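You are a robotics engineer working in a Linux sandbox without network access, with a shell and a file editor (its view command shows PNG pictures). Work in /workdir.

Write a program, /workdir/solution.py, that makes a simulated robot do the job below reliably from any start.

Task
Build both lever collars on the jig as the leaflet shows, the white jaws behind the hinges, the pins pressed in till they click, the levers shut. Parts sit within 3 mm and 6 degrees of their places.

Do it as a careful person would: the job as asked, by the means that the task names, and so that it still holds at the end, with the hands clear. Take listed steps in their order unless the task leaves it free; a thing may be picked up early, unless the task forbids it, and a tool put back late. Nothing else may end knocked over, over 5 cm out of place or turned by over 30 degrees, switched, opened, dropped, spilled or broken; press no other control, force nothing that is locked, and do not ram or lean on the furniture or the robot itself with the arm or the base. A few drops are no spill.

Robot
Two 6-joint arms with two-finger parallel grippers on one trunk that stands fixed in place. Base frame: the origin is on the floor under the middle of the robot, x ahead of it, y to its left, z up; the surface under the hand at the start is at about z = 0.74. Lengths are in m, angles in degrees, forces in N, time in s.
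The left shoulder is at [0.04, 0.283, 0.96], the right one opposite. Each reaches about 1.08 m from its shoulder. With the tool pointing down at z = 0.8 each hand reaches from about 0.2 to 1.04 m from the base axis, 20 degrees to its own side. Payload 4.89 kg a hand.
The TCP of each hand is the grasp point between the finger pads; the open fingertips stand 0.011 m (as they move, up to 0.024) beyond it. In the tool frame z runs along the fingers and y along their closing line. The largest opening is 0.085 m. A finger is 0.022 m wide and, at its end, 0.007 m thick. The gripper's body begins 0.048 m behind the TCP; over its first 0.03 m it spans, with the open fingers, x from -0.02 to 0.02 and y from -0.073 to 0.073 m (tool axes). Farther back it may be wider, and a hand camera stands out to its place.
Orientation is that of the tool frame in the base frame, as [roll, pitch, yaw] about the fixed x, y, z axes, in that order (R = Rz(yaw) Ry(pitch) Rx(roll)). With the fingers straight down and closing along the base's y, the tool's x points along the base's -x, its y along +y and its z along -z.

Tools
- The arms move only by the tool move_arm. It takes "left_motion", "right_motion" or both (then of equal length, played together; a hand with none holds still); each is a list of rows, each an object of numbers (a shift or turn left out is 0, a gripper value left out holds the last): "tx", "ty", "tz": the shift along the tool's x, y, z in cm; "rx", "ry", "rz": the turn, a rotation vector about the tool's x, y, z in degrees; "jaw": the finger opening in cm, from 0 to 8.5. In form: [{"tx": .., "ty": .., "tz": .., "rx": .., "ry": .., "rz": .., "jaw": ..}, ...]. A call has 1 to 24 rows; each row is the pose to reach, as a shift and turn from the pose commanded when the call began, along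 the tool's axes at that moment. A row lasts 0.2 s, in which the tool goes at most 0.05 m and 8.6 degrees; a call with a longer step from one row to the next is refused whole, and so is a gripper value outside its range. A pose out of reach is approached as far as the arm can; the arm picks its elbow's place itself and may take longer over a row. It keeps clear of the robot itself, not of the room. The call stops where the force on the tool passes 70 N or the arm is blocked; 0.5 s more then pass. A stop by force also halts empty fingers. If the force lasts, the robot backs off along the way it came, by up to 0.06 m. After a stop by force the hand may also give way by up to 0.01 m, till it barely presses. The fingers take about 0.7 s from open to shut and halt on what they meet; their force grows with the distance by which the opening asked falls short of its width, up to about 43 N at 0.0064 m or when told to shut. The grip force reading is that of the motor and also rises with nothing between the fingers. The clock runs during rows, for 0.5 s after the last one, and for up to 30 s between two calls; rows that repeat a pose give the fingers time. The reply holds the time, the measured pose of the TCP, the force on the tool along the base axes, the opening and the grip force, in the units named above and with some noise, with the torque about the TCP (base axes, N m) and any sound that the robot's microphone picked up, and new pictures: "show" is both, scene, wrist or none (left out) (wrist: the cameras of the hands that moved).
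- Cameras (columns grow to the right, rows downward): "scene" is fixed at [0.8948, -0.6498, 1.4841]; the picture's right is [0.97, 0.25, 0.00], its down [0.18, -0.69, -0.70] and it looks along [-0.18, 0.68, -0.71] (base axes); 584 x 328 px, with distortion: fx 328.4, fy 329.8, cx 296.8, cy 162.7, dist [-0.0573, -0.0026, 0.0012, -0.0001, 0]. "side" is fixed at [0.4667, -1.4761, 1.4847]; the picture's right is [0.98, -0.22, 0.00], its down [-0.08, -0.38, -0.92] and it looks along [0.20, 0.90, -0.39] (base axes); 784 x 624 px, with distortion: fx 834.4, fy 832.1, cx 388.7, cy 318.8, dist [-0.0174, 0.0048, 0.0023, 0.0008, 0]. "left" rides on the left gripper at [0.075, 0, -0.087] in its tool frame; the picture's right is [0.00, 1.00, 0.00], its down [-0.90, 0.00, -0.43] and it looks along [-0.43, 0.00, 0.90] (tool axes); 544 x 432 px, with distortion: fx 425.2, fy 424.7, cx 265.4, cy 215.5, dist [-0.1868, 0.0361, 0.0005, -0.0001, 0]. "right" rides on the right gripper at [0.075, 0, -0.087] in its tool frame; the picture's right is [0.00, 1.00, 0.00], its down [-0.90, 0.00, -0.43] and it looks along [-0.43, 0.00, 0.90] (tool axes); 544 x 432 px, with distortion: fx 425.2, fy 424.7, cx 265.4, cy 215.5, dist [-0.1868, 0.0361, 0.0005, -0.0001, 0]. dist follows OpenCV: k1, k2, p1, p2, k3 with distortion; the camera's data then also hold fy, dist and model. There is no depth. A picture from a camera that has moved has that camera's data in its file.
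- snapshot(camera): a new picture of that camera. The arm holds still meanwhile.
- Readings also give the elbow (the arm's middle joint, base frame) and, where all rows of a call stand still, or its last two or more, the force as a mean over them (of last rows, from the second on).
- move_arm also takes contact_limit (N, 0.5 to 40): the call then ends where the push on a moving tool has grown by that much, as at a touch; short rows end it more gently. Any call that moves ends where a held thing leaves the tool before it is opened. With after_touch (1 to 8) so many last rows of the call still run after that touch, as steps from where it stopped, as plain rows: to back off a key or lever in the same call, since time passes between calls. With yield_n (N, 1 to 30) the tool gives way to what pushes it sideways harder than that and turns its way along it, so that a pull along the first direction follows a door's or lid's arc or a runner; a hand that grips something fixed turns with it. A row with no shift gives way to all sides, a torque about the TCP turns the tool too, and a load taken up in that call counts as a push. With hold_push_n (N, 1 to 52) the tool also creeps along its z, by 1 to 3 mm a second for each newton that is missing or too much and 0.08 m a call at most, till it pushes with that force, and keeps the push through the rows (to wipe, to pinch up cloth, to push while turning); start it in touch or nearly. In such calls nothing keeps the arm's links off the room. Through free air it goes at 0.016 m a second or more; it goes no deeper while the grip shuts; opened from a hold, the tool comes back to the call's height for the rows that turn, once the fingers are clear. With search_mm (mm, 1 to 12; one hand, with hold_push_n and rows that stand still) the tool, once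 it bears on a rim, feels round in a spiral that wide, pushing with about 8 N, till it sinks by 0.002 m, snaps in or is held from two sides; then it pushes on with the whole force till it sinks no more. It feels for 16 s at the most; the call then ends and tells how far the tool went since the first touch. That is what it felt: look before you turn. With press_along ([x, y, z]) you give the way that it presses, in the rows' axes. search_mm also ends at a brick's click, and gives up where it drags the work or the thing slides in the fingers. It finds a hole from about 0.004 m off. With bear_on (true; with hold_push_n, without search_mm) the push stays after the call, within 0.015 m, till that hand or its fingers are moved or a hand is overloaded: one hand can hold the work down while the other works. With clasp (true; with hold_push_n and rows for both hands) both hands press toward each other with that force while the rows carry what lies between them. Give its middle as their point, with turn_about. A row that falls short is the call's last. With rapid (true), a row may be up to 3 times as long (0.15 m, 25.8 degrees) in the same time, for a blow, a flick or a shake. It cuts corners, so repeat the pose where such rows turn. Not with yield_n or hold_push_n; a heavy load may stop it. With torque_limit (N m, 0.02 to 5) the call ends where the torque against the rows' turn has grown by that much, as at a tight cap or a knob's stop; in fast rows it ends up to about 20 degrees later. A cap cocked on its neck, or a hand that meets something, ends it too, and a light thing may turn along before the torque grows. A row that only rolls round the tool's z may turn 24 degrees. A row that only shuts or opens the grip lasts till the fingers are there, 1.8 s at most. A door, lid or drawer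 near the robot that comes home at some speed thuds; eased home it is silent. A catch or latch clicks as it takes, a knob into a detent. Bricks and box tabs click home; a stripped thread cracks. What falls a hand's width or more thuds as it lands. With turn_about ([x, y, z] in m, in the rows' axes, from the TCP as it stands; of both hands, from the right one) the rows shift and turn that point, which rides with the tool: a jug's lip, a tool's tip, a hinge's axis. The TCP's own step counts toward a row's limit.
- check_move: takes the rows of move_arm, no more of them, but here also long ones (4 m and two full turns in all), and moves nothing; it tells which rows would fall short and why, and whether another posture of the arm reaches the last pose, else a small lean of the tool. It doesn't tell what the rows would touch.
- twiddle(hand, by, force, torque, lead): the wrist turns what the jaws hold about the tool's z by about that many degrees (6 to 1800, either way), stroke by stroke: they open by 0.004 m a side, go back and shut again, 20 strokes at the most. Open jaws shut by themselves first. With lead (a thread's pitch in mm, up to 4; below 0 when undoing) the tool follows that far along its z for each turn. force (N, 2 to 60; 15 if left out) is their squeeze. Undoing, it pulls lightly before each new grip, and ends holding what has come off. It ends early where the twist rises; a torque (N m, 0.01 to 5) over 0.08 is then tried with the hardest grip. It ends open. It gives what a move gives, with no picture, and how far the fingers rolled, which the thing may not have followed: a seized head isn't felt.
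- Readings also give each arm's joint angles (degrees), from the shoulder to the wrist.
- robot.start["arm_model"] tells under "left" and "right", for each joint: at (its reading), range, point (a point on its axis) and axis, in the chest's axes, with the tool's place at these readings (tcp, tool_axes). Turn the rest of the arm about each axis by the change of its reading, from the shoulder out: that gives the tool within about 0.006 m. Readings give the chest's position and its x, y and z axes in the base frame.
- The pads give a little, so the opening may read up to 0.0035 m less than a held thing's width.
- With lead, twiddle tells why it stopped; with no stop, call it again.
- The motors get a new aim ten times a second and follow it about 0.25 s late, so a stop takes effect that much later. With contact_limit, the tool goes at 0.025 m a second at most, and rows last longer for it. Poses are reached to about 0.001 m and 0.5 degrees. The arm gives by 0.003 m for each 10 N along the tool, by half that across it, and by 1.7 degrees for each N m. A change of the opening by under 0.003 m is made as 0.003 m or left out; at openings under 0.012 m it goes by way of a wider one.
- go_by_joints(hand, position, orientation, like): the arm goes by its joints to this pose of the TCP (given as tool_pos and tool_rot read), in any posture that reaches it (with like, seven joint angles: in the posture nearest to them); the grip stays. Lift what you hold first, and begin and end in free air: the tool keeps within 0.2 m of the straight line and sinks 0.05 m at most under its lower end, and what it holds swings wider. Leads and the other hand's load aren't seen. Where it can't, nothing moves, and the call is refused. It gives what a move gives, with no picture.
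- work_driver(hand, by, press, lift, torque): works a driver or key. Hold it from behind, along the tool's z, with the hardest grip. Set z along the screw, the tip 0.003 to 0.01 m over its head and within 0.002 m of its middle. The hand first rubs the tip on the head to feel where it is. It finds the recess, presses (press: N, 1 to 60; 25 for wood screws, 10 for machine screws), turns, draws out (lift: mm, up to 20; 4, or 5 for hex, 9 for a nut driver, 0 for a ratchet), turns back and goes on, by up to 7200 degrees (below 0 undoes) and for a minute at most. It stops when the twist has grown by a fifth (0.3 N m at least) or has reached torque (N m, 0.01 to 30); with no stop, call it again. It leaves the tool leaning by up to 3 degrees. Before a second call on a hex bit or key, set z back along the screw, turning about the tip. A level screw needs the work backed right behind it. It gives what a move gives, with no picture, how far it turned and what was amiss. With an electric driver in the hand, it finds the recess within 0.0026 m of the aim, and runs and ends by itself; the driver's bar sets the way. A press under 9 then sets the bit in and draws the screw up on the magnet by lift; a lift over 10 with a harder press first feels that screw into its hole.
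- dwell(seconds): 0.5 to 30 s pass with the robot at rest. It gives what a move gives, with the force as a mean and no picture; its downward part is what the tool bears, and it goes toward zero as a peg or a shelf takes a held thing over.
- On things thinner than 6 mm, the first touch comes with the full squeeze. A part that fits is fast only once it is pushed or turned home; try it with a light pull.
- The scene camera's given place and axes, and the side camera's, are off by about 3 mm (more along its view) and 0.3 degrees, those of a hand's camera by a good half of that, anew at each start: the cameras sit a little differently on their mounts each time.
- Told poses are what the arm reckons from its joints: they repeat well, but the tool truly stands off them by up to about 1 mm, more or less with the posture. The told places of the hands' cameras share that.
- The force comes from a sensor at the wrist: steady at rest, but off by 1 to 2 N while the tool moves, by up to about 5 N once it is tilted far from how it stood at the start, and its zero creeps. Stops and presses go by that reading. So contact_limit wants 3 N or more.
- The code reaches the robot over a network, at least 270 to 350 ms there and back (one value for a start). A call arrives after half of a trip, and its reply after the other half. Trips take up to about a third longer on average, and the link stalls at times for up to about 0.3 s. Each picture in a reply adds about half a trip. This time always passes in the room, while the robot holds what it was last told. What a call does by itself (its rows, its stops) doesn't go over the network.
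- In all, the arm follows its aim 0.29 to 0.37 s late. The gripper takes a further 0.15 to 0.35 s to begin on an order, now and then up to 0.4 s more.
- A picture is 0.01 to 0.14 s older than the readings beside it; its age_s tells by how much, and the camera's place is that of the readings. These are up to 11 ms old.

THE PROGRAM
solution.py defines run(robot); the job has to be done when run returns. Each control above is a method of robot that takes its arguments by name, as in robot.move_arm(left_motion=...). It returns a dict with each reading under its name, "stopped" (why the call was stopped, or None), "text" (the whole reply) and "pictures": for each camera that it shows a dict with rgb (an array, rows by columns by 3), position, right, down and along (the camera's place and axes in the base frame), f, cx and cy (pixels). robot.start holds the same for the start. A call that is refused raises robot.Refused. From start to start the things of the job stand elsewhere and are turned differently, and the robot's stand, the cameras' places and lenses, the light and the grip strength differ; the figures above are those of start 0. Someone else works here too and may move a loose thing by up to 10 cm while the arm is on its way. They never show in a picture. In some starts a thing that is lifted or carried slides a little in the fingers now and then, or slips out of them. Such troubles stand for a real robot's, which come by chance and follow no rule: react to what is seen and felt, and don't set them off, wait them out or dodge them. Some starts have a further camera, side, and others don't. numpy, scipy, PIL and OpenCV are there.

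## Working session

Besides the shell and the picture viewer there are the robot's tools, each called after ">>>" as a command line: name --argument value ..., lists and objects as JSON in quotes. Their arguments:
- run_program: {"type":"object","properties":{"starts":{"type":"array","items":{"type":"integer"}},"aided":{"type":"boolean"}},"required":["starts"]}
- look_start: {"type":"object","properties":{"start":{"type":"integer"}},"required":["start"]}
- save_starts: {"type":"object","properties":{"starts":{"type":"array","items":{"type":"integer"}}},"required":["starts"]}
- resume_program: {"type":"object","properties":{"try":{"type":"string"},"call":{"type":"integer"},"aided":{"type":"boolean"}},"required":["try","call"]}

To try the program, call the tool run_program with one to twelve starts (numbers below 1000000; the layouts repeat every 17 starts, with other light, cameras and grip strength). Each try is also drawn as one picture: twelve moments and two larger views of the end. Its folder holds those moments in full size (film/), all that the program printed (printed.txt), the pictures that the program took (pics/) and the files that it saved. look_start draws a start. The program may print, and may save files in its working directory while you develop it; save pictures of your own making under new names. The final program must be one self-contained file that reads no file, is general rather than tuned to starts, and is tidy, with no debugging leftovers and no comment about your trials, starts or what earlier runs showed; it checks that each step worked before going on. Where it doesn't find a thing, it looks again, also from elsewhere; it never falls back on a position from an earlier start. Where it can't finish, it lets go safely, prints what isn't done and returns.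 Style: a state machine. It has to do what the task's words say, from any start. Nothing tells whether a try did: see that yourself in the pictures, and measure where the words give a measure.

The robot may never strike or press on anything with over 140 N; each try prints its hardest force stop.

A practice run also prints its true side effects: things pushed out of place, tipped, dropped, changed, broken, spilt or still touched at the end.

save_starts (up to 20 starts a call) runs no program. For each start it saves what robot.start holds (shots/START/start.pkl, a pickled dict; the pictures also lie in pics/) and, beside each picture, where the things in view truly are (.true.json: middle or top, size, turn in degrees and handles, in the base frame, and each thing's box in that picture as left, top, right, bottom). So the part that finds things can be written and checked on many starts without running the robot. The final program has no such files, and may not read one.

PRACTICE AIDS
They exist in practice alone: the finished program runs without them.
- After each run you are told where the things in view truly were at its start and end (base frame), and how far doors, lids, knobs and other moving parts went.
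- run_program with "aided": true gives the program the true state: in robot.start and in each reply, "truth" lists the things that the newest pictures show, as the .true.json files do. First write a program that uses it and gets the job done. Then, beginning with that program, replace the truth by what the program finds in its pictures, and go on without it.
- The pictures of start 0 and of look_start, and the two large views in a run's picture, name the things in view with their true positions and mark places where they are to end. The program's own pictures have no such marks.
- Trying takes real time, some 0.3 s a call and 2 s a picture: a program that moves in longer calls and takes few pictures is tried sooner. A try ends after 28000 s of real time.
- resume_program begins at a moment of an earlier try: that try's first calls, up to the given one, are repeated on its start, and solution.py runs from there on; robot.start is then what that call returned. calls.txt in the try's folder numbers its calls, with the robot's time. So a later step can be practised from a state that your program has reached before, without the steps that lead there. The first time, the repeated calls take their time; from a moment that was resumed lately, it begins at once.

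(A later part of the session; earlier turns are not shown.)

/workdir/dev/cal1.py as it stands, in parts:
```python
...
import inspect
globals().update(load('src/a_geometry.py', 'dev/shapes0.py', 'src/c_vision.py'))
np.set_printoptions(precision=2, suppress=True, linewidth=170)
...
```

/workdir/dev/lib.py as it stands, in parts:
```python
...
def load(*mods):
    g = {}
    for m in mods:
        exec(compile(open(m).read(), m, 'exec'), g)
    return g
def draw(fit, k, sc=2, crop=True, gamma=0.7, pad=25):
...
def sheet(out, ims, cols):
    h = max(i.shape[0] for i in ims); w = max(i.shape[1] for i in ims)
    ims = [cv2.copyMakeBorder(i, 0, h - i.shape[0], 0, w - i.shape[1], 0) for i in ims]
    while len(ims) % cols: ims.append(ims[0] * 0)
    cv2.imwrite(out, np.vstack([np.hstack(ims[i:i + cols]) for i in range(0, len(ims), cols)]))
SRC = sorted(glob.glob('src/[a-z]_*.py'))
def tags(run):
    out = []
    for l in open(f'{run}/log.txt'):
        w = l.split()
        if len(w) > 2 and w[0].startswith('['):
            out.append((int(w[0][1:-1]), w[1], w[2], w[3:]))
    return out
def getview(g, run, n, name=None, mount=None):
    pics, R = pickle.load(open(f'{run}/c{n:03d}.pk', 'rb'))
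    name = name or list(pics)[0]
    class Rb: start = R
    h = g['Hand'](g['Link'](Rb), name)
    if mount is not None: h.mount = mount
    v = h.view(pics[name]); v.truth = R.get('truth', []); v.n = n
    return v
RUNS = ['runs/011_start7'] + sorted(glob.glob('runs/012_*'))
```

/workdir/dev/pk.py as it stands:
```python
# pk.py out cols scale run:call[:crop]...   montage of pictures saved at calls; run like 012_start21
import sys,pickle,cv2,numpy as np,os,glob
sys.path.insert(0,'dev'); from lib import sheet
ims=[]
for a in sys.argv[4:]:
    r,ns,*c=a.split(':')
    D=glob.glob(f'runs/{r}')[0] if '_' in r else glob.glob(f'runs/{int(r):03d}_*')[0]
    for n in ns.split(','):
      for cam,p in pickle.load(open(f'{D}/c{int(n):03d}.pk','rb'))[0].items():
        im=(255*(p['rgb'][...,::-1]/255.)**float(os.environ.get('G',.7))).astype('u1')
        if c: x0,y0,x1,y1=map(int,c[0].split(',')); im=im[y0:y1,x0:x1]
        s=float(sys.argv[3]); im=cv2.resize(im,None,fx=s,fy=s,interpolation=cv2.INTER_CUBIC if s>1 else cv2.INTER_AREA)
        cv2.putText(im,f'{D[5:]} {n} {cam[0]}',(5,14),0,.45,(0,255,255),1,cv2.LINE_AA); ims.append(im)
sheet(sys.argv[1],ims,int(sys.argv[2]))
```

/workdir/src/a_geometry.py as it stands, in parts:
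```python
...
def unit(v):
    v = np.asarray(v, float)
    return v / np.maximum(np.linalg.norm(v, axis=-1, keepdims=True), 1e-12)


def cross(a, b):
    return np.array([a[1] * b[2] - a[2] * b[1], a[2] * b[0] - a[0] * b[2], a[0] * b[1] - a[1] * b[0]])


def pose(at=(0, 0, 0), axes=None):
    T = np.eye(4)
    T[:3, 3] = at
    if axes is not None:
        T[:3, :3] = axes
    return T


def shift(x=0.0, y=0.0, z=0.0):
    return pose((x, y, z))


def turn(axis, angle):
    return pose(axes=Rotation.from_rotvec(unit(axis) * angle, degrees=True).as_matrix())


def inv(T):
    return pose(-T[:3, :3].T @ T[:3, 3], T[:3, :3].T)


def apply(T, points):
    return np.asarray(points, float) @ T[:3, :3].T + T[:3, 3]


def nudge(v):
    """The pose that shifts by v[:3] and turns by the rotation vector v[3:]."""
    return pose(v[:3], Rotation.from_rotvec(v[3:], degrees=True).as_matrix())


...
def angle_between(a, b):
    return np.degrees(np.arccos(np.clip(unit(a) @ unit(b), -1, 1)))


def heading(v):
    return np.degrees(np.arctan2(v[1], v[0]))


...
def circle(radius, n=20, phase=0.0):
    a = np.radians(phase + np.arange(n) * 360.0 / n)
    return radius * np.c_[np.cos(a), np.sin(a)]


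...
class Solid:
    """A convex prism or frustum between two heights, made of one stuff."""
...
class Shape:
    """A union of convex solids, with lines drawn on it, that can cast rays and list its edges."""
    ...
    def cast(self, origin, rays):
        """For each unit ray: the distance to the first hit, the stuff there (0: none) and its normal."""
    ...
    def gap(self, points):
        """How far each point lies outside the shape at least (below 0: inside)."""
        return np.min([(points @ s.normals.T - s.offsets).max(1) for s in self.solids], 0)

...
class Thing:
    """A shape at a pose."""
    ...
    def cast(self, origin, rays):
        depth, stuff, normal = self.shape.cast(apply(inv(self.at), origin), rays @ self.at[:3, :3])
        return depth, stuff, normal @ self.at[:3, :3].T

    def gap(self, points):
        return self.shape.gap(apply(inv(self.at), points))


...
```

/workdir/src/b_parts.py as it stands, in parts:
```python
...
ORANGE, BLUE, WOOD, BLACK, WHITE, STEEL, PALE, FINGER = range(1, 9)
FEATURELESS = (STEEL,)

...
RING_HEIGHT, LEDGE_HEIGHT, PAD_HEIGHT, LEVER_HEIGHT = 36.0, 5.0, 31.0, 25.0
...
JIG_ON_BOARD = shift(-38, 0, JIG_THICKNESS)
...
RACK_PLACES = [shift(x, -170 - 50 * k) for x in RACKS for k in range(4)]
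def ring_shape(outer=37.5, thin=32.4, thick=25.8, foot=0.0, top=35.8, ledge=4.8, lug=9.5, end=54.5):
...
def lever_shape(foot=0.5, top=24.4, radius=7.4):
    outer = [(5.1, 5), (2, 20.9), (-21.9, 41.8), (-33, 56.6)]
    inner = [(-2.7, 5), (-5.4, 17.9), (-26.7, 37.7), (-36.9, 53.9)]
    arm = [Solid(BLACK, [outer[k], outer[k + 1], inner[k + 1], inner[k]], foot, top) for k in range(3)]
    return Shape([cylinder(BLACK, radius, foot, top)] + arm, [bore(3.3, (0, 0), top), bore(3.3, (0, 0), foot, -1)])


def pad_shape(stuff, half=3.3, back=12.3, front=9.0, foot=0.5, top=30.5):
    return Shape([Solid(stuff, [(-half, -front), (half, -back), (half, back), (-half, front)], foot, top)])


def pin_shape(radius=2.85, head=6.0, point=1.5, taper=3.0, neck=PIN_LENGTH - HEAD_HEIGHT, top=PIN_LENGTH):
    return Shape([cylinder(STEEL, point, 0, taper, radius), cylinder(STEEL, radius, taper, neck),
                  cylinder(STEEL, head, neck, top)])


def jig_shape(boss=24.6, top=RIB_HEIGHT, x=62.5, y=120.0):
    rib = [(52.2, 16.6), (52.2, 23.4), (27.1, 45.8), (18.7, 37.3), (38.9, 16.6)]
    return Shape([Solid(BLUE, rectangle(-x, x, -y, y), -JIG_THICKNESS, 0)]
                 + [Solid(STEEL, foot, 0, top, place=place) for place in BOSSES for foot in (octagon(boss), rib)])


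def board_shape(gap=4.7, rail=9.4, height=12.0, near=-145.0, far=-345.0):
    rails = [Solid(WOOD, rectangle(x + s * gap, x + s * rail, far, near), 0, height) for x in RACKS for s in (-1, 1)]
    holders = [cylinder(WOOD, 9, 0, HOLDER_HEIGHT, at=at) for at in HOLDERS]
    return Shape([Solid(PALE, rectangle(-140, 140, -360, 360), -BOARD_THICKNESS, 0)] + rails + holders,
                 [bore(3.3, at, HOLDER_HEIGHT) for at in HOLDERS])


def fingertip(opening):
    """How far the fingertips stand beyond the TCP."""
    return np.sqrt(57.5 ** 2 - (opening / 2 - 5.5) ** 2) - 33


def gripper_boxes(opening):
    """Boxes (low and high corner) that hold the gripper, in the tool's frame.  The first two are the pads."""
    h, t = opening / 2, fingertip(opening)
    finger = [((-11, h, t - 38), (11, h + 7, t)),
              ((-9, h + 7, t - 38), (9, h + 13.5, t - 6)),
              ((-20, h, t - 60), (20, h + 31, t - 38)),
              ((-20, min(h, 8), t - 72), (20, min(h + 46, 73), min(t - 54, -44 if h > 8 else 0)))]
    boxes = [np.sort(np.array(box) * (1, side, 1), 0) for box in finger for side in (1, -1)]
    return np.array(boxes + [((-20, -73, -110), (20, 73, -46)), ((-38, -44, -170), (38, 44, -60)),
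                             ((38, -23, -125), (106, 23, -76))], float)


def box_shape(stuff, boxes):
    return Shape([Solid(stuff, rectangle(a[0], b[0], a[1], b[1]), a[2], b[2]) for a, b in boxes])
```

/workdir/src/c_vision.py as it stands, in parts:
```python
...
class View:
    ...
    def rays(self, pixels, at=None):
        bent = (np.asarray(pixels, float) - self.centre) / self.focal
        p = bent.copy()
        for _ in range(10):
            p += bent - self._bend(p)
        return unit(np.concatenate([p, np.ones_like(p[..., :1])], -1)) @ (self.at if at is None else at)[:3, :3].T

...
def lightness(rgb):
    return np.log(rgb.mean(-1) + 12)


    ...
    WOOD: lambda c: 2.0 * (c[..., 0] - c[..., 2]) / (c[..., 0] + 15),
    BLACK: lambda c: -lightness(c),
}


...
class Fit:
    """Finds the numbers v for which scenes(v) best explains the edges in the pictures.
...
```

View /workdir/v/a.png

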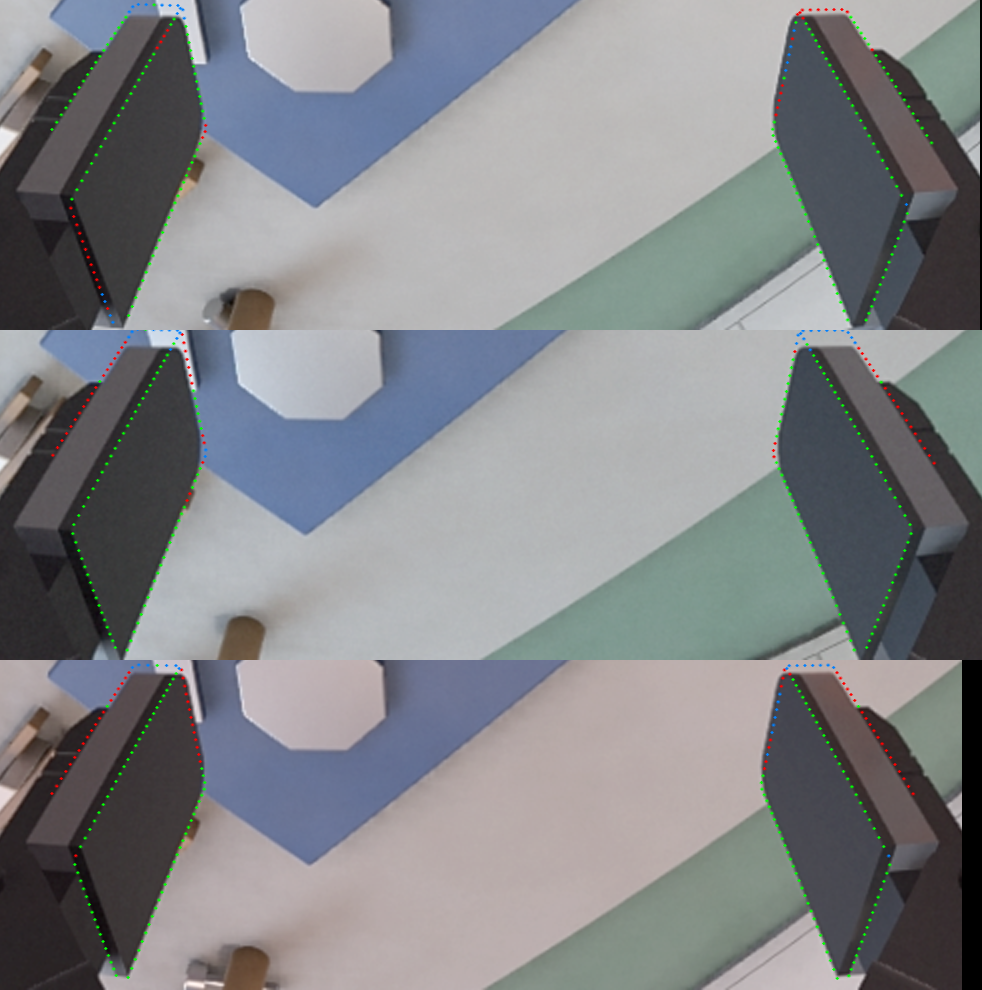

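```bash
cd /workdir && cat > dev/cal4.py <<'EOF'
import sys; sys.path.insert(0,'dev')
from lib import *
g = load(*SRC[:4]); g['FEATURELESS'] = (g['STEEL'], g['FINGER']); g['TINTS'][g['FINGER']] = g['TINTS'][g['BLACK']]; globals().update(g)
np.set_printoptions(precision=2, suppress=True, linewidth=200)
JIG = jig_shape()
def fshape(w, p):
    h = w / 2; t = fingertip(w) - 1.5 + p[0]
    b = np.array([(-11 + p[1], h + p[3], t - 36), (11 + p[2], h + 7.5 + p[4], t)])
    return box_shape(FINGER, [np.sort(b * (1, s, 1), 0) for s in (1, -1)])
def hider(v): return Thing(box_shape(FINGER, gripper_boxes(v.opening)[:6]), v.tool)
def behind(v):
    h, t = v.opening / 2, fingertip(v.opening)
    B = [((-11, h + 7.6, t - 40), (13, h + 20, t - 11)), ((-20, h - 3, t - 60), (20, h + 31, t - 36))]
    return Thing(box_shape(FINGER, [np.sort(np.array(b) * (1, s, 1), 0) for b in B for s in (1, -1)]), v.tool)
ims = []; P = []
for run in RUNS:
    for hand in ('left', 'right'):
        T = tags(run)
        jv = [getview(g, run, n) for n, t, h, _ in T if t in ('jig', 'cal') and h == hand]
        if len(jv) < 5: continue
        tj = [t for v in jv for t in v.truth if t['name'] == 'collar jig'][0]
        J0 = shift(*(np.array(tj['centre'][:2]) * 1000), 766)
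        H = [hider(v) for v in jv]
        def scenes(x):
            J = J0 @ nudge(np.r_[x[6:9], 0, 0, x[9]])
            return [(v, v.at @ nudge(x[:6]), [Thing(JIG, J)], [h]) for v, h in zip(jv, H)]
        f = Fit(scenes, [1.8, 1.8, 3, .2, .2, .2, 3, 3, .3, .05], reaches=(8, 5, 3, 2))
        m = f.v[:6]; w = np.mean([v.opening for v in jv]); Bh = [behind(v) for v in jv]
        def scenes2(p):
            s = fshape(w, p)
            return [(v, v.at @ nudge(m), [Thing(s, v.tool @ shift(0, p[5], 0))], [b]) for v, b in zip(jv, Bh)]
        f2 = Fit(scenes2, [2, 1, .01, 1, 1, 1], reaches=(6, 4, 3, 2))
        print(run[5:], hand, f.v, f2.v, round(f2.score, 2)); P.append(f2.v)
        if hand == 'left': ims.append(draw(f2, 0, 2)[-330:])
print(np.mean(P, 0), np.std(P, 0))
sheet('v/a.png', ims[:2], 1)
EOF
python dev/cal4.py
```

```text
011_start7 left [ 0.24  1.17 -0.3  -0.13  0.16  0.19 -0.16 -0.12 -0.02 -0.04] [-2.83  3.07 -0.   -1.36 -0.75 -0.14] 0.79
011_start7 right [-0.51  1.32 -0.65  0.08  0.15 -0.21  0.03 -0.32  0.01  0.09] [-2.48  2.9  -0.   -1.32 -0.79  0.22] 0.74
012_start18 left [-1.36  1.38  0.66 -0.19  0.05  0.05 -1.12 -0.83 -0.02 -0.1 ] [-0.53  0.55 -0.   -0.11 -0.8  -0.15] 0.67
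012_start18 right [ 1.01 -1.53 -1.57 -0.4   0.27 -0.2  -0.   -0.18  0.04  0.14] [-2.35  2.93 -0.   -1.16 -0.71  0.13] 0.74
012_start21 left [-0.03  1.35 -3.54 -0.08  0.16  0.14 -0.17 -0.52  0.03 -0.09] [-3.17  3.05 -0.   -1.37 -0.82 -0.22] 0.8
012_start21 right [ 1.45 -1.13 -1.78 -0.14  0.2  -0.05 -0.24 -0.21  0.04  0.07] [-2.73  3.19 -0.   -1.37 -0.84  0.13] 0.8
012_start27 left [ 0.29  0.6  -0.38 -0.14 -0.02  0.14 -1.02 -0.91  0.04 -0.12] [-3.19  2.91 -0.   -1.14 -0.59 -0.29] 0.8
012_start27 right [-1.37  0.96  2.17 -0.4   0.   -0.09 -0.22  0.01  0.08  0.12] [-3.03  3.1  -0.   -1.36 -0.78  0.05] 0.76
012_start28 left [-1.95  1.1  -6.27 -0.2   0.   -0.04 -0.02 -0.12 -0.04  0.07] [-3.33  3.03 -0.   -1.26 -0.73 -0.11] 0.81
012_start28 right [ 0.34  0.42 -1.7  -0.03  0.17  0.26  0.6   0.06 -0.    0.06] [-2.07  3.06 -0.   -1.33 -0.81 -0.04] 0.75
012_start30 left [ 0.82  2.39 -2.24 -0.06 -0.04  0.    0.16  0.08  0.02 -0.07] [-3.34  2.96 -0.   -1.25 -0.83 -0.13] 0.78
012_start30 right [-0.58 -0.49 -2.18 -0.13 -0.06  0.03  0.06 -0.27  0.01  0.01] [-2.6   3.   -0.   -1.28 -0.71 -0.07] 0.79
012_start33 left [ 0.78  1.27 -4.39 -0.24  0.12  0.04  0.32  0.51 -0.05 -0.12] [-2.13  2.78 -0.   -1.01 -0.55 -0.01] 0.77
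012_start33 right [ 1.19  1.33  1.78  0.07  0.1  -0.17 -0.18 -0.09  0.02  0.1 ] [-2.77  2.98 -0.   -1.25 -0.61  0.08] 0.77
[-2.61  2.82 -0.   -1.18 -0.74 -0.04] [0.7  0.64 0.   0.31 0.09 0.14]
```

View /workdir/v/a.png

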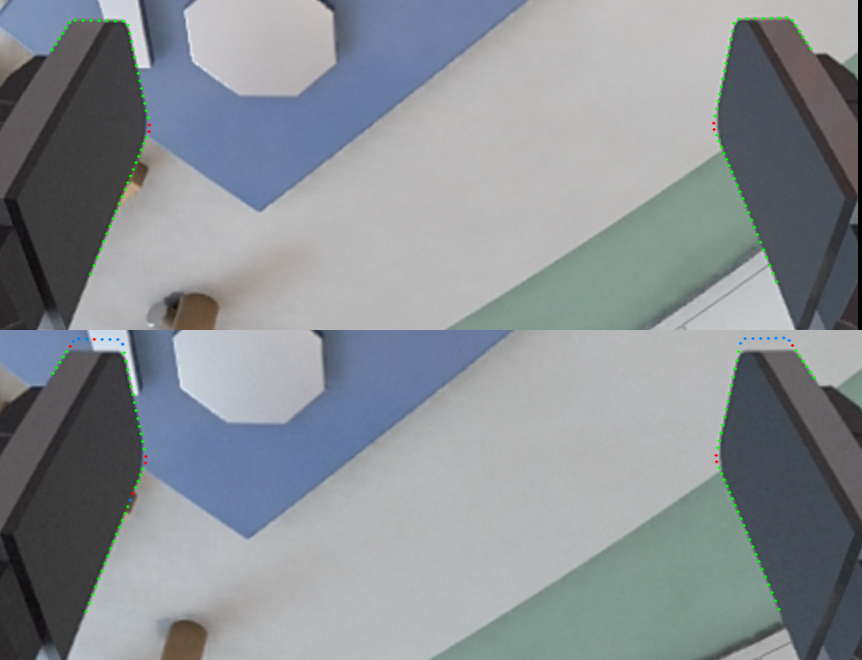

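```bash
cd /workdir && python - <<'EOF'
import re
s = open('dev/cal4.py').read()
a = s.index('def fshape'); b = s.index('def hider')
s = s[:a] + '''def fshape(w, p):
    h = w / 2; t = fingertip(w) - 1.5 + p[0]; x = 11 + p[1]; r = 3 + p[2]
    arc = [(x - r + r * np.cos(a), t - r + r * np.sin(a)) for a in np.radians([0, 30, 60, 90])]
    prof = [(x, t - 36)] + arc + [(-u, z) for u, z in arc[::-1]] + [(-x, t - 36)]
    return Shape([Solid(FINGER, prof, s * (h + p[3]), s * (h + 7.5 + p[4]), place=turn(X, 90)) for s in (1, -1)])
''' + s[b:]
s = s.replace("[2, 1, .01, 1, 1, 1]", "[1, .01, 2, .5, 1, 1]")
open('dev/cal4.py', 'w').write(s)
EOF
python dev/cal4.py | cut -c1-20,80-200
```

```text
011_start7 left [ 0. 0.72 -0.    1.75  0.17 -0.73 -0.15] 0.84
011_start7 right [-0[ 0.98 -0.    1.79  0.12 -0.78  0.23] 0.8
012_start18 left [-1[ 0.11 -0.    1.99  0.15 -0.78 -0.14] 0.87
012_start18 right [  [ 0.99 -0.    1.74  0.26 -0.7   0.1 ] 0.79
012_start21 left [-0[ 0.45 -0.    2.03  0.12 -0.81 -0.22] 0.86
012_start21 right [  [ 0.87 -0.01  1.98  0.17 -0.8   0.09] 0.86
012_start27 left [ 0[ 0.17 -0.    1.71  0.3  -0.57 -0.29] 0.86
012_start27 right [- [ 0.53 -0.    1.93  0.2  -0.76  0.09] 0.81
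012_start28 left [-1[ 0.24 -0.01  1.95  0.2  -0.7  -0.05] 0.86
012_start28 right [  [ 1.48 -0.    1.92  0.17 -0.79 -0.05] 0.81
012_start30 left [ 0[ 0.22 -0.    1.97  0.23 -0.82 -0.15] 0.83
012_start30 right [- [ 0.81 -0.01  1.79  0.17 -0.68 -0.05] 0.85
012_start33 left [ 0[ 1.26 -0.    1.75  0.35 -0.54 -0.02] 0.83
012_start33 right [  [ 0.66 -0.    1.66  0.26 -0.59  0.04] 0.82
[ 0.68 -0.    1.86  
```

View /workdir/v/a.png

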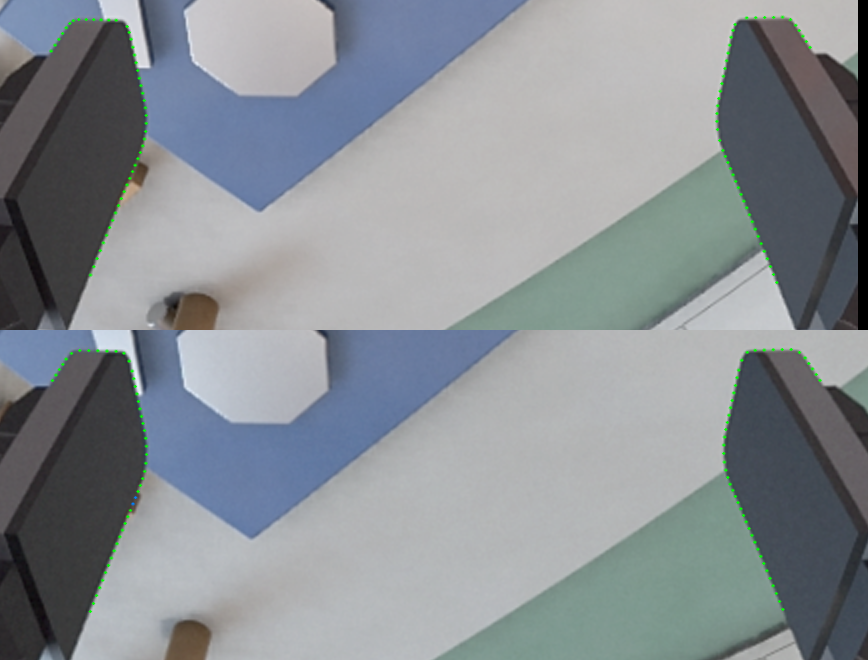

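```bash
cd /workdir; grep pins runs/012_*/log.txt runs/011*/log.txt | cut -c1-50; G=1 python dev/pk.py v/a.png 3 1.1 012_start27:70,72:70,60,480,340 012_start33:70,72:70,60,480,340 012_start21:70,72:70,60,480,340 012_start28:70,72:70,60,480,340  011_start7:70:70,60,480,340
```

```text
runs/012_start18/log.txt:[70] pins right -35 0 [ 0
runs/012_start18/log.txt:[72] pins right 45 0 [-0.
runs/012_start21/log.txt:[70] pins right -35 0 [-0
runs/012_start21/log.txt:[72] pins right 45 0 [-0.
runs/012_start27/log.txt:[70] pins right -35 0 [ 0
runs/012_start27/log.txt:[72] pins right 45 0 [-0.
runs/012_start28/log.txt:[70] pins right -35 0 [ 0
runs/012_start28/log.txt:[72] pins right 45 0 [ 0.
runs/012_start30/log.txt:[70] pins right -35 0 [-0
runs/012_start30/log.txt:[72] pins right 45 0 [ 0.
runs/012_start31/log.txt:[28] pins right -35 0 [-0
runs/012_start31/log.txt:[30] pins right 45 0 [0.4
runs/012_start33/log.txt:[70] pins right -35 0 [-0
runs/012_start33/log.txt:[72] pins right 45 0 [ 0.
runs/011_start7/log.txt:[70] pins right -35 0 [ 0.
runs/011_start7/log.txt:[72] pins right 45 0 [-0.1
```

View /workdir/v/a.png

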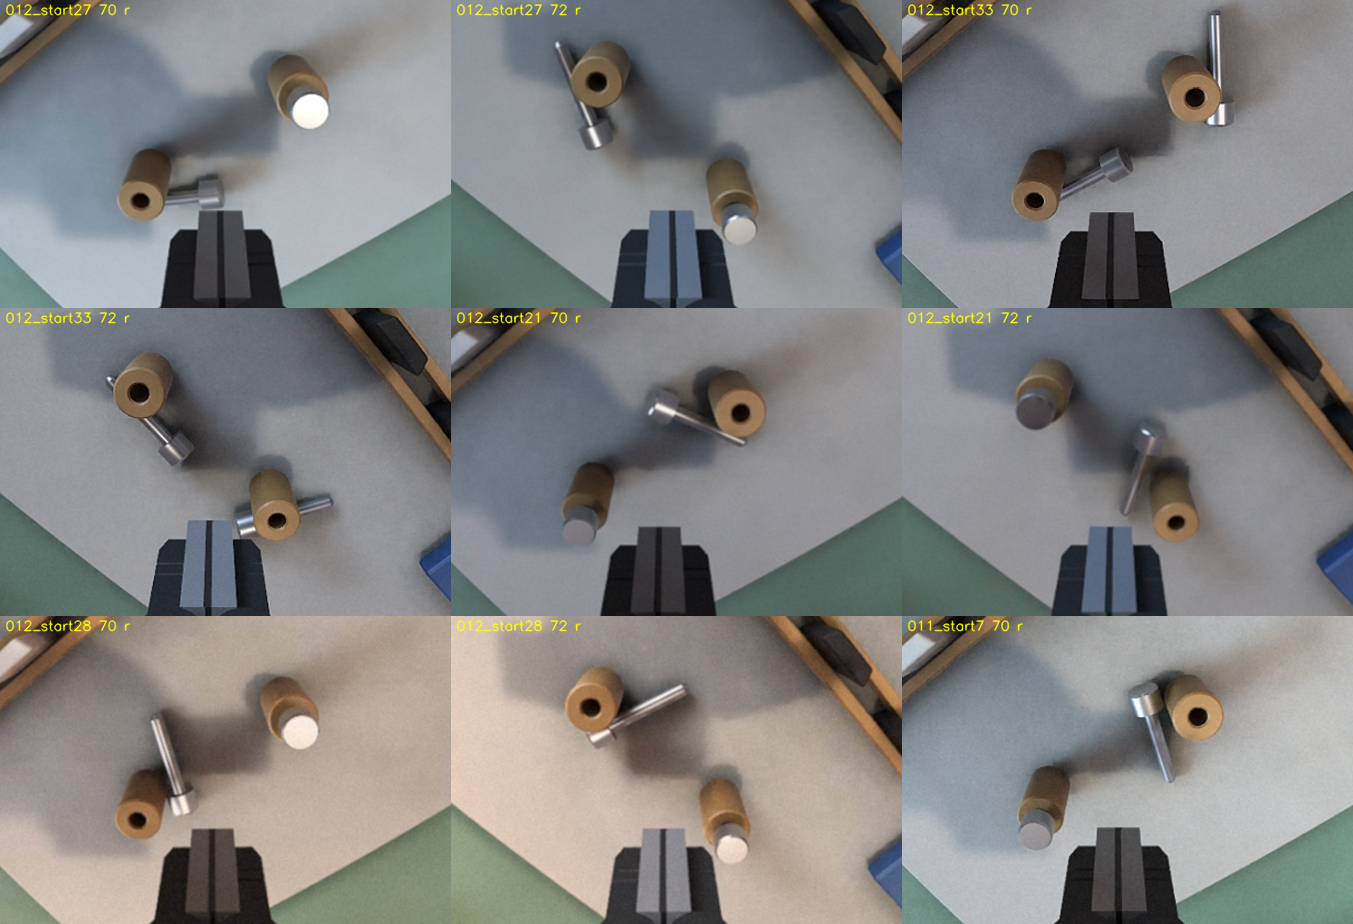

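```bash
cd /workdir && python - <<'EOF'
s = open('src/b_parts.py').read()
s = s.replace("FEATURELESS = (STEEL,)", "FEATURELESS = (STEEL, FINGER)")
s = s.replace('''def gripper_boxes(opening):''', '''def finger_shape(opening):
    """The two finger pads as the camera sees them, in the tool's frame."""
    h, t = opening / 2, fingertip(opening) - 0.8
    corner = circle(4.9, 12)[:4] + (6.1, t - 4.9)
    profile = np.r_[[(11, t - 36)], corner, corner[::-1] * (-1, 1), [(-11, t - 36)]]
    return Shape([Solid(FINGER, profile, s * (h + 0.2), s * (h + 6.8), place=turn(X, 90)) for s in (1, -1)])


def gripper_boxes(opening):''')
open('src/b_parts.py', 'w').write(s)
s = open('src/c_vision.py').read()
s = s.replace("    BLACK: lambda c: -lightness(c),\n", "    BLACK: lambda c: -lightness(c),\n    FINGER: lambda c: -lightness(c),\n")
open('src/c_vision.py', 'w').write(s)
EOF
cat > dev/col.py <<'EOF'
import sys; sys.path.insert(0,'dev')
from lib import *
g = load(*SRC[:4]); globals().update(g)
np.set_printoptions(precision=2, suppress=True, linewidth=200)
names = {1:'orange',2:'blue',3:'wood',4:'black',5:'white',6:'steel',7:'board',8:'finger', 0: 'table'}
S = {}
for run in RUNS:
    T = tags(run); line = run[5:]
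    for n, t, h, _ in T:
        if t not in ('survey', 'jig', 'pins'): continue
        v = getview(g, run, n)
        try: J = shift(*(np.array([q for q in v.truth if q['name'] == 'collar jig'][0]['centre'][:2]) * 1000), 766)
        except IndexError: J = shift(*(np.array([q for q in v.truth if q['name'] == 'collar board'][0]['centre'][:2]) * 1000 - (38, 0)), 766)
        B = J @ inv(JIG_ON_BOARD)
        th = [Thing(jig_shape(), J), Thing(board_shape(), B), Thing(box_shape(FINGER, gripper_boxes(v.opening)[:8]), v.tool)]
        th += [Thing(pad_shape(WHITE if k in (0, 6) else BLACK), B @ p) for k, p in enumerate(RACK_PLACES)]
        for q in v.truth:
            if q['name'] == 'collar ring' and abs(q['centre'][2] - .77) < .0011:
                pass
        px = np.stack(np.meshgrid(np.arange(2, 544, 4), np.arange(2, 432, 4)), -1)
        st = cast(th, v.at[:3, 3], v.rays(px.reshape(-1, 2)))[1].reshape(px.shape[:2])
        c = cv2.GaussianBlur(v.rgb, (0, 0), 1)[px[..., 1], px[..., 0]]
        w = np.median(c[st == PALE], 0); line += f' {h[0]}{w.astype(int)}'
        for s in names:
            m = ndimage.binary_erosion(st == s, np.ones((2, 2)))
            if s == 1: m = ndimage.binary_erosion(((c / w)[..., 0] - (c / w)[..., 1]) / (c / w)[..., 0] > .22, np.ones((3, 3))) & (t == 'survey') & (h == 'left')
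            S.setdefault(s, []).append(c[m] / w)
    print(line[:230])
for s, n in names.items():
    c = np.concatenate(S[s]); P = (2, 10, 50, 90, 98)
    print(n, len(c), 'L', np.percentile(c.mean(1), P), 'r-g', np.percentile((c[:, 0] - c[:, 1]) / (c.max(1) + .1), P), 'r-b', np.percentile((c[:, 0] - c[:, 2]) / (c.max(1) + .1), P))
EOF
python dev/col.py; python - <<'EOF'
import pickle
p,R=pickle.load(open('/workdir/runs/012_start27/c009.pk','rb'))
for t in R['truth']: print(t)
EOF
```

```text
{'name': 'collar ring', 'centre': [0.747, 0.17, 0.77], 'size': [0.092, 0.075, 0.036], 'yaw': 180.0, 'tilt': 0, 'foot_top_z': [0.752, 0.788]}
{'name': 'clamp jaw', 'centre': [0.729, -0.19, 0.767], 'size': [0.007, 0.025, 0.031], 'yaw': 0.0, 'tilt': 0, 'foot_top_z': [0.752, 0.783]}
{'name': 'rubber pad', 'centre': [0.729, -0.24, 0.767], 'size': [0.007, 0.025, 0.031], 'yaw': 0.0, 'tilt': 0, 'foot_top_z': [0.752, 0.783]}
{'name': 'rubber pad', 'centre': [0.729, -0.29, 0.767], 'size': [0.007, 0.025, 0.031], 'yaw': 0.0, 'tilt': 0, 'foot_top_z': [0.752, 0.783]}
{'name': 'rubber pad', 'centre': [0.729, -0.34, 0.767], 'size': [0.007, 0.025, 0.031], 'yaw': 0.0, 'tilt': 0, 'foot_top_z': [0.752, 0.783]}
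{'name': 'cam lever', 'centre': [0.902, 0.169, 0.764], 'size': [0.044, 0.064, 0.025], 'yaw': -115.0, 'tilt': 0, 'foot_top_z': [0.752, 0.777]}
{'name': 'collar ring', 'centre': [0.693, 0.344, 0.767], 'size': [0.092, 0.075, 0.036], 'yaw': 98.0, 'tilt': 12, 'foot_top_z': [0.738, 0.796]}
{'name': 'clamp jaw', 'centre': [0.789, -0.29, 0.767], 'size': [0.007, 0.025, 0.031], 'yaw': 0.0, 'tilt': 0, 'foot_top_z': [0.752, 0.783]}
{'name': 'rubber pad', 'centre': [0.789, -0.34, 0.767], 'size': [0.007, 0.025, 0.031], 'yaw': 0.0, 'tilt': 0, 'foot_top_z': [0.752, 0.783]}
{'name': 'rubber pad', 'centre': [0.789, -0.19, 0.767], 'size': [0.007, 0.025, 0.031], 'yaw': 0.0, 'tilt': 0, 'foot_top_z': [0.752, 0.783]}
{'name': 'rubber pad', 'centre': [0.789, -0.24, 0.767], 'size': [0.007, 0.025, 0.031], 'yaw': 0.0, 'tilt': 0, 'foot_top_z': [0.752, 0.783]}
{'name': 'cam lever', 'centre': [0.862, 0.361, 0.753], 'size': [0.044, 0.064, 0.025], 'yaw': 84.0, 'tilt': 90, 'foot_top_z': [0.719, 0.788]}
{'name': 'hinge pin', 'centre': [0.865, -0.22, 0.774], 'size': [0.012, 0.012, 0.044], 'yaw': -90.0, 'tilt': 0, 'foot_top_z': [0.752, 0.796]}
{'name': 'hinge pin', 'centre': [0.881, -0.29, 0.757], 'size': [0.012, 0.012, 0.044], 'yaw': -52.0, 'tilt': 84, 'foot_top_z': [0.747, 0.766]}
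{'name': 'spray bottle trigger', 'centre': [0.312, -0.652, 0.985], 'handles': [[0.318, -0.648, 0.98]], 'moves': 'turns', 'axis': [-0.5, 0.87, 0.0], 'pivot': [0.308, -0.654, 1.008], 'now': -0.0, 'shut_open': [0.0, 20.0]}
{'name': 'collar jig', 'centre': [0.777, -0.02, 0.762], 'size': [0.24, 0.125, 0.019], 'yaw': -90.0, 'tilt': 0, 'foot_top_z': [0.752, 0.771]}Traceback (most recent call last):
  File "/workdir/dev/col.py", line 12, in <module>
    try: J = shift(*(np.array([q for q in v.truth if q['name'] == 'collar jig'][0]['centre'][:2]) * 1000), 766)
                              ~~~~~~~~~~~~~~~~~~~~~~~~~~~~~~~~~~~~~~~~~~~~~~~~~^^^
IndexError: list index out of range

During handling of the above exception, another exception occurred:

Traceback (most recent call last):
  File "/workdir/dev/col.py", line 13, in <module>
    except IndexError: J = shift(*(np.array([q for q in v.truth if q['name'] == 'collar board'][0]['centre'][:2]) * 1000 - (38, 0)), 766)
                                            ~~~~~~~~~~~~~~~~~~~~~~~~~~~~~~~~~~~~~~~~~~~~~~~~~~~^^^
IndexError: list index out of range
```

```bash
cd /workdir && cat >> dev/lib.py <<'EOF'
def alltruth(run):
    out = {}
    for f in sorted(glob.glob(f'{run}/c*.pk')):
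        for t in pickle.load(open(f, 'rb'))[1].get('truth', []):
            if 'size' in t: out[(t['name'], tuple(np.round(t['centre'], 2)))] = t
    return list(out.values())
def jigxy(run):
    return np.array([t for t in alltruth(run) if t['name'] == 'collar jig'][0]['centre'][:2]) * 1000
EOF
python - <<'EOF'
s=open('/workdir/dev/col.py').read()
a=s.index("        try: J"); b=s.index("        B = J")
s=s[:a]+s[b:]
s=s.replace("line = run[5:]","line = run[5:]; J = shift(*jigxy(run), 766)")
open('/workdir/dev/col.py','w').write(s)
EOF
python dev/col.py
```

```text
011_start7 l[171 160 157] l[149 137 131] l[156 144 143] l[166 158 156] l[160 157 156] l[151 147 146] l[169 167 166] r[149 151 150] r[166 168 167] r[161 161 159] r[160 161 160] r[156 157 155] r[168 169 170] r[148 149 149]
012_start18 l[136 132 132] l[142 140 140] l[140 138 138] l[139 139 138] l[150 152 152] l[155 156 156] l[151 152 153] r[138 138 139] r[140 140 139] r[143 141 140] r[133 133 132] r[129 129 127] r[136 136 137] r[125 125 126]
012_start21 l[163 139 135] l[162 139 133] l[146 124 119] l[157 136 132] l[155 138 136] l[158 142 140] l[163 146 144] r[131 131 135] r[130 129 131] r[152 151 153] r[145 145 147] r[138 137 139] r[137 136 140] r[133 132 136]
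012_start27 l[142 135 130] l[133 125 119] l[140 131 124] l[132 127 123] l[139 135 132] l[149 146 142] l[144 142 139] r[163 168 172] r[154 159 163] r[156 160 162] r[154 158 161] r[150 154 155] r[152 157 162] r[129 133 136]
012_start28 l[184 173 159] l[176 166 152] l[174 162 148] l[163 153 142] l[174 167 156] l[190 182 169] l[181 176 165] r[190 175 162] r[197 182 168] r[201 185 170] r[185 171 158] r[182 167 154] r[177 162 150] r[173 160 148]
012_start30 l[202 195 191] l[182 178 174] l[182 177 173] l[184 180 177] l[202 200 197] l[184 180 177] l[201 199 196] r[158 159 162] r[181 182 184] r[161 161 163] r[155 156 158] r[176 177 179] r[169 169 172] r[141 142 145]
012_start31 l[188 168 159] l[190 173 165] l[190 172 162] l[170 153 145] l[186 176 170] l[189 178 171] l[209 200 194] r[143 141 140] r[173 170 168] r[146 141 138] r[150 147 144] r[156 152 149] r[148 145 144] r[159 156 155]
012_start33 l[133 127 128] l[143 136 134] l[120 113 113] l[121 115 116] l[138 136 140] l[151 149 153] l[150 150 154] r[148 149 153] r[151 152 155] r[152 152 154] r[148 149 153] r[159 160 162] r[138 138 142] r[131 131 135]
orange 17239 L [0.11 0.19 0.52 0.87 0.99] r-g [0.22 0.35 0.42 0.48 0.53] r-b [0.26 0.54 0.66 0.73 0.77]
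blue 254641 L [0.34 0.44 0.63 0.73 0.89] r-g [-0.17 -0.15 -0.12 -0.08 -0.03] r-b [-0.52 -0.48 -0.39 -0.3  -0.1 ]
wood 13385 L [0.16 0.34 0.58 0.84 1.18] r-g [-0.01  0.04  0.17  0.21  0.24] r-b [-0.04  0.07  0.35  0.42  0.45]
black 4623 L [0.06 0.11 0.26 0.36 0.67] r-g [-0.06 -0.02  0.03  0.13  0.19] r-b [-0.17 -0.08  0.01  0.22  0.37]
white 1554 L [0.22 0.35 0.97 1.39 1.46] r-g [-0.06 -0.04  0.01  0.11  0.16] r-b [-0.11 -0.08  0.02  0.17  0.32]
steel 54808 L [0.35 0.52 1.08 1.56 1.72] r-g [-0.1  -0.05  0.03  0.07  0.1 ] r-b [-0.29 -0.12  0.02  0.09  0.1 ]
board 609447 L [0.32 0.69 1.   1.1  1.17] r-g [-0.07 -0.05 -0.    0.03  0.38] r-b [-0.13 -0.08 -0.01  0.06  0.61]
finger 241814 L [0.09 0.15 0.28 0.85 1.12] r-g [-0.2  -0.13 -0.02  0.05  0.09] r-b [-0.26 -0.22 -0.07  0.03  0.08]
table 328075 L [0.26 0.45 0.69 0.79 0.95] r-g [-0.24 -0.22 -0.19 -0.03  0.23] r-b [-0.21 -0.17 -0.12 -0.04  0.37]
```

```bash
cd /workdir && cat >> src/b_parts.py <<'EOF'


def spread_over(low, high, counts):
    """A grid of points in a box."""
    return np.array(list(itertools.product(*map(np.linspace, low, high, counts))))


def box_skin(boxes, spacing, edges_only=False):
    """Points on the faces, or only the edges, of boxes."""
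    points = []
    for low, high in boxes:
        grid = spread_over(low, high, np.ceil((high - low) / spacing).astype(int) + 1)
        points.append(grid[(np.isclose(grid, low) | np.isclose(grid, high)).sum(1) > edges_only])
    return np.concatenate(points)


class Gripper:
    """Points on the gripper for all openings from `narrow` to `wide`: dense on the fingers, sparse on the rest."""

    def __init__(self, narrow, wide):
        both = np.stack([gripper_boxes(narrow), gripper_boxes(wide)])
        swept = np.stack([both[:, :, 0].min(0), both[:, :, 1].max(0)], 1)
        self.fingers, self.body = box_skin(swept[:4], 4.0, edges_only=True), box_skin(swept[4:], 15.0)


class Grip:
    """One way to take a part between the fingers, with the tool poses (in the part's frame) that do so.

    `contacts` are the points on which the pads should bear, `closing` is the line along which they close.
    The fingers come from `toward`, tilted about that line, reach `depths` beyond the contacts' middle and
    stand `slides` beside it.  An `exact` grip is good enough to fit the part with.
    """

    def __init__(self, shape, contacts, closing, tilts, depths, slides=(0,), toward=-Z, slack=10.0, exact=False):
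        closing = unit(closing)
        along = contacts @ closing
        self.width, self.exact = np.ptp(along), exact
        self.opening = min(self.width + slack, 85.0)
        self.gripper = Gripper(self.width, self.opening)
        middle = contacts.mean(0) + closing * (along.min() + self.width / 2 - along.mean())
        far_side = along > middle @ closing
        boxes = gripper_boxes(self.width + 2.4)
        skin = shape.skin(4.0)
        tools, costs = [], []
        for tilt, side in itertools.product(tilts, (1, -1)):
            ahead = turn(closing, tilt)[:3, :3] @ toward
            axes = np.c_[cross(side * closing, ahead), side * closing, ahead]
            x, _, z = ((contacts - middle) @ axes).T
            for depth, slide in itertools.product(depths, slides):
                covered = np.clip(np.minimum(11 - np.abs(x - slide), depth - z) / 3, 0, 1)
                hold = min(covered[far_side].mean(), covered[~far_side].mean())
                tool = pose(middle, axes) @ shift(slide, 0, depth - fingertip(self.width))
                points = apply(inv(tool), skin)[:, None]
                if hold > 0.3 and not ((points > boxes[:, 0]) & (points < boxes[:, 1])).all(-1).any():
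                    tools.append(tool)
                    costs.append(4 * (1 - hold) + 0.03 * abs(slide) + 0.02 * abs(depth - depths[0]))
        self.tools, self.costs = np.array(tools), np.array(costs)


class Kind:
    """A sort of part.

    `downs` are its directions that point down where it rests on a level top, the likely ones first;
    `alike` are the turns that map it onto itself, `rivals` those that nearly do.
    """

    def __init__(self, name, shape, downs=(-Z,), grips=(), alike=(), rivals=(), likely=None):
        self.name, self.shape, self.stuff, self.grips = name, shape, shape.stuffs[0], grips
        self.alike, self.rivals, self.likely = [np.eye(4), *alike], rivals, likely or len(downs)
        self.middle = (shape.corners.min(0) + shape.corners.max(0)) / 2
        self.radius = np.linalg.norm(shape.corners - self.middle, axis=1).max()
        self.rests = [self.laid(np.eye(4), down) for down in downs]
        self.rests = [shift(*-apply(rest, self.middle)[:2]) @ rest for rest in self.rests]

    def laid(self, at, down, level=0.0):
        """The pose nearest to `at` in which the part rests on that level with `down` downward."""
        now = unit(at[:3, :3] @ down)
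        axis = cross(now, -Z) if abs(now[2]) < 1 - 1e-9 else X
        middle = apply(at, self.middle)
        at = pose(middle) @ turn(axis, angle_between(now, -Z)) @ pose(-middle) @ at
        return shift(z=level - apply(at, self.shape.corners)[:, 2].min()) @ at


def flat(angle):
    """The level direction at that heading."""
    return turn(Z, angle)[:3, 0]


def ring_kind():
    shape = ring_shape()
    faces = spread_over((-37.5, -6, 18), (37.5, 6, 30), (2, 3, 4))
    tilts = [*range(-40, 41, 10), *range(-135, -49, 15), *range(60, 136, 15)]
    grips = [Grip(shape, apply(turn(Z, a), faces), flat(a), tilts, (12, 8), exact=True) for a in (45, 90, 135)]
    return Kind("ring", shape, [-Z] + [flat(a) for a in range(90, 271, 45)], grips,
                rivals=[turn(Z, a) for a in range(45, 360, 45)], likely=1)


def lever_kind():
    shape = lever_shape()
    tail, arm = shift(-24.3, 39.7) @ turn(Z, 124.5), shift(-1.7, 19.4) @ turn(Z, 138)
    around = range(-180, 180, 15)
    grips = [Grip(shape, apply(tail, spread_over((3, -3, 12), (17, 3, 23), (4, 2, 4))), tail[:3, 1],
                  range(-40, 41, 10), (9, 6, 3), (0, -3, 3), slack=7, exact=True),
             Grip(shape, apply(arm, spread_over((8, -3.5, 10), (22, 3.5, 22), (4, 2, 4))), arm[:3, 1],
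                  range(-30, 31, 15), (9, 5)),
             Grip(shape, apply(arm, spread_over((2, -2, 0), (16, 2, 25), (4, 2, 2))), Z,
                  around, (6, 3, 1), (0, -6, 6), toward=arm[:3, 1])]
    for angle in (114, 122, 130):
        ends = [np.r_[-7.5 * flat(angle)[:2], z] for z in (6, 10, 15, 19)] + [(-35, 56, z) for z in (6, 10, 15, 19)]
        grips.append(Grip(shape, np.array(ends), flat(angle), around, (7, 4, 1, -2), (0, -5, 5), slack=12))
    return Kind("lever", shape, [-Z, flat(-151), flat(44), Z, flat(11)], grips, likely=3)


def pad_kind(name, stuff):
    shape = pad_shape(stuff)
    centre = shift(z=PAD_HEIGHT / 2)
    grips = [Grip(shape, spread_over((-3.3, -7, 19), (3.3, 7, 29), (2, 3, 5)), X,
                  range(-40, 41, 10), (8.5, 6, 3.5, 1), slack=9, exact=True),
             Grip(shape, spread_over((-2, -12.3, 10), (2, 12.3, 21), (3, 2, 4)), Y,
                  range(-165, 166, 15), (5, 2, 1, 0, -1, -2, -3), (0, -5, 5, -9, 9)),
             Grip(shape, spread_over((-2, -7, 0), (2, 7, PAD_HEIGHT), (3, 3, 2)), Z, (0, 180), (2.3,), toward=X)]
    return Kind(name, shape, [-Z, X, -X], grips, alike=[centre @ turn(X, 180) @ inv(centre)], rivals=[turn(Z, 180)])


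def pin_kind():
    shape = pin_shape()
    grips = [Grip(shape, spread_over((0, -6, 36), (0, 6, 43.5), (1, 2, 5)), Y,
                  (0, 10, 20, 30, 55, 62, 70), (9, 6, 4, 2, 1, 0), (0, -3, 3, -6, 6), slack=8, exact=True),
             Grip(shape, spread_over((0, -2.85, 8), (0, 2.85, 24), (1, 2, 5)), Y,
                  (70, 85, 95, 110), (3, 2, 1, 0), (0, -4, 4, -8, 8, -12, 12), slack=9)]
    return Kind("pin", shape, [X * 0.996 - Z * 0.088, Z], grips, alike=[turn(Z, a) for a in range(15, 360, 15)], likely=1)


JIG, BOARD = Kind("jig", jig_shape()), Kind("board", board_shape())
RING, LEVER, PIN = ring_kind(), lever_kind(), pin_kind()
PAD, JAW = pad_kind("pad", BLACK), pad_kind("jaw", WHITE)
EOF
cat > dev/t1.py <<'EOF'
import sys; sys.path.insert(0,'dev')
from lib import *
t=time.time(); g = load(*SRC[:2]); globals().update(g); print(time.time()-t)
for k in (RING, LEVER, PIN, PAD):
    print(k.name, k.radius, [(len(x.tools), round(x.width,1), len(x.gripper.fingers), len(x.gripper.body)) for x in k.grips])
from scipy.spatial import ConvexHull
P = LEVER.shape.corners[:, :2]; H = ConvexHull(P)
pts = spread_over((-40,-8,12),(8,58,12),(97,133,1)); com = pts[LEVER.shape.gap(pts) < 0].mean(0)[:2]; print('com', com)
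for s, e in zip(H.simplices, H.equations):
    a, b = P[s]; L = np.linalg.norm(b - a); u = (com - a) @ (b - a) / L
    if L > 4: print(round(heading(e), 1), a.round(1), b.round(1), 'len', round(L, 1), 'com at', round(u, 1), 'height', round(-(e[:2] @ com + e[2]), 1))
EOF
python dev/t1.py
```

```text
1.1854290962219238
ring 51.746346304117644 [(56, np.float64(75.0), 280, 788), (60, np.float64(75.0), 280, 788), (56, np.float64(75.0), 280, 788)]
lever 38.75782855067782 [(138, np.float64(6.0), 272, 768), (16, np.float64(7.0), 272, 768), (408, np.float64(25.0), 272, 740), (224, np.float64(72.9), 304, 788), (408, np.float64(73.5), 304, 788), (224, np.float64(72.9), 304, 788)]
pin 22.8133151069232 [(388, np.float64(12.0), 272, 768), (102, np.float64(5.7), 272, 768)]
pad 19.6768899981679 [(72, np.float64(6.6), 272, 768), (726, np.float64(24.6), 272, 740), (4, np.float64(31.0), 272, 740)]
com [-9.82921007 21.18033854]
-152.1 [-6.  -4.4] [-36.9  53.9] len 66.0 com at 24.4 height 8.6
124.7 [-33.   56.6] [-36.9  53.9] len 4.7 com at 1.1 height 42.3
44.4 [-33.   56.6] [ 2.  20.9] len 50.0 com at 41.5 height 8.3
15.3 [7.1 2.3] [ 2.  20.9] len 19.3 com at 22.7 height 11.3
```

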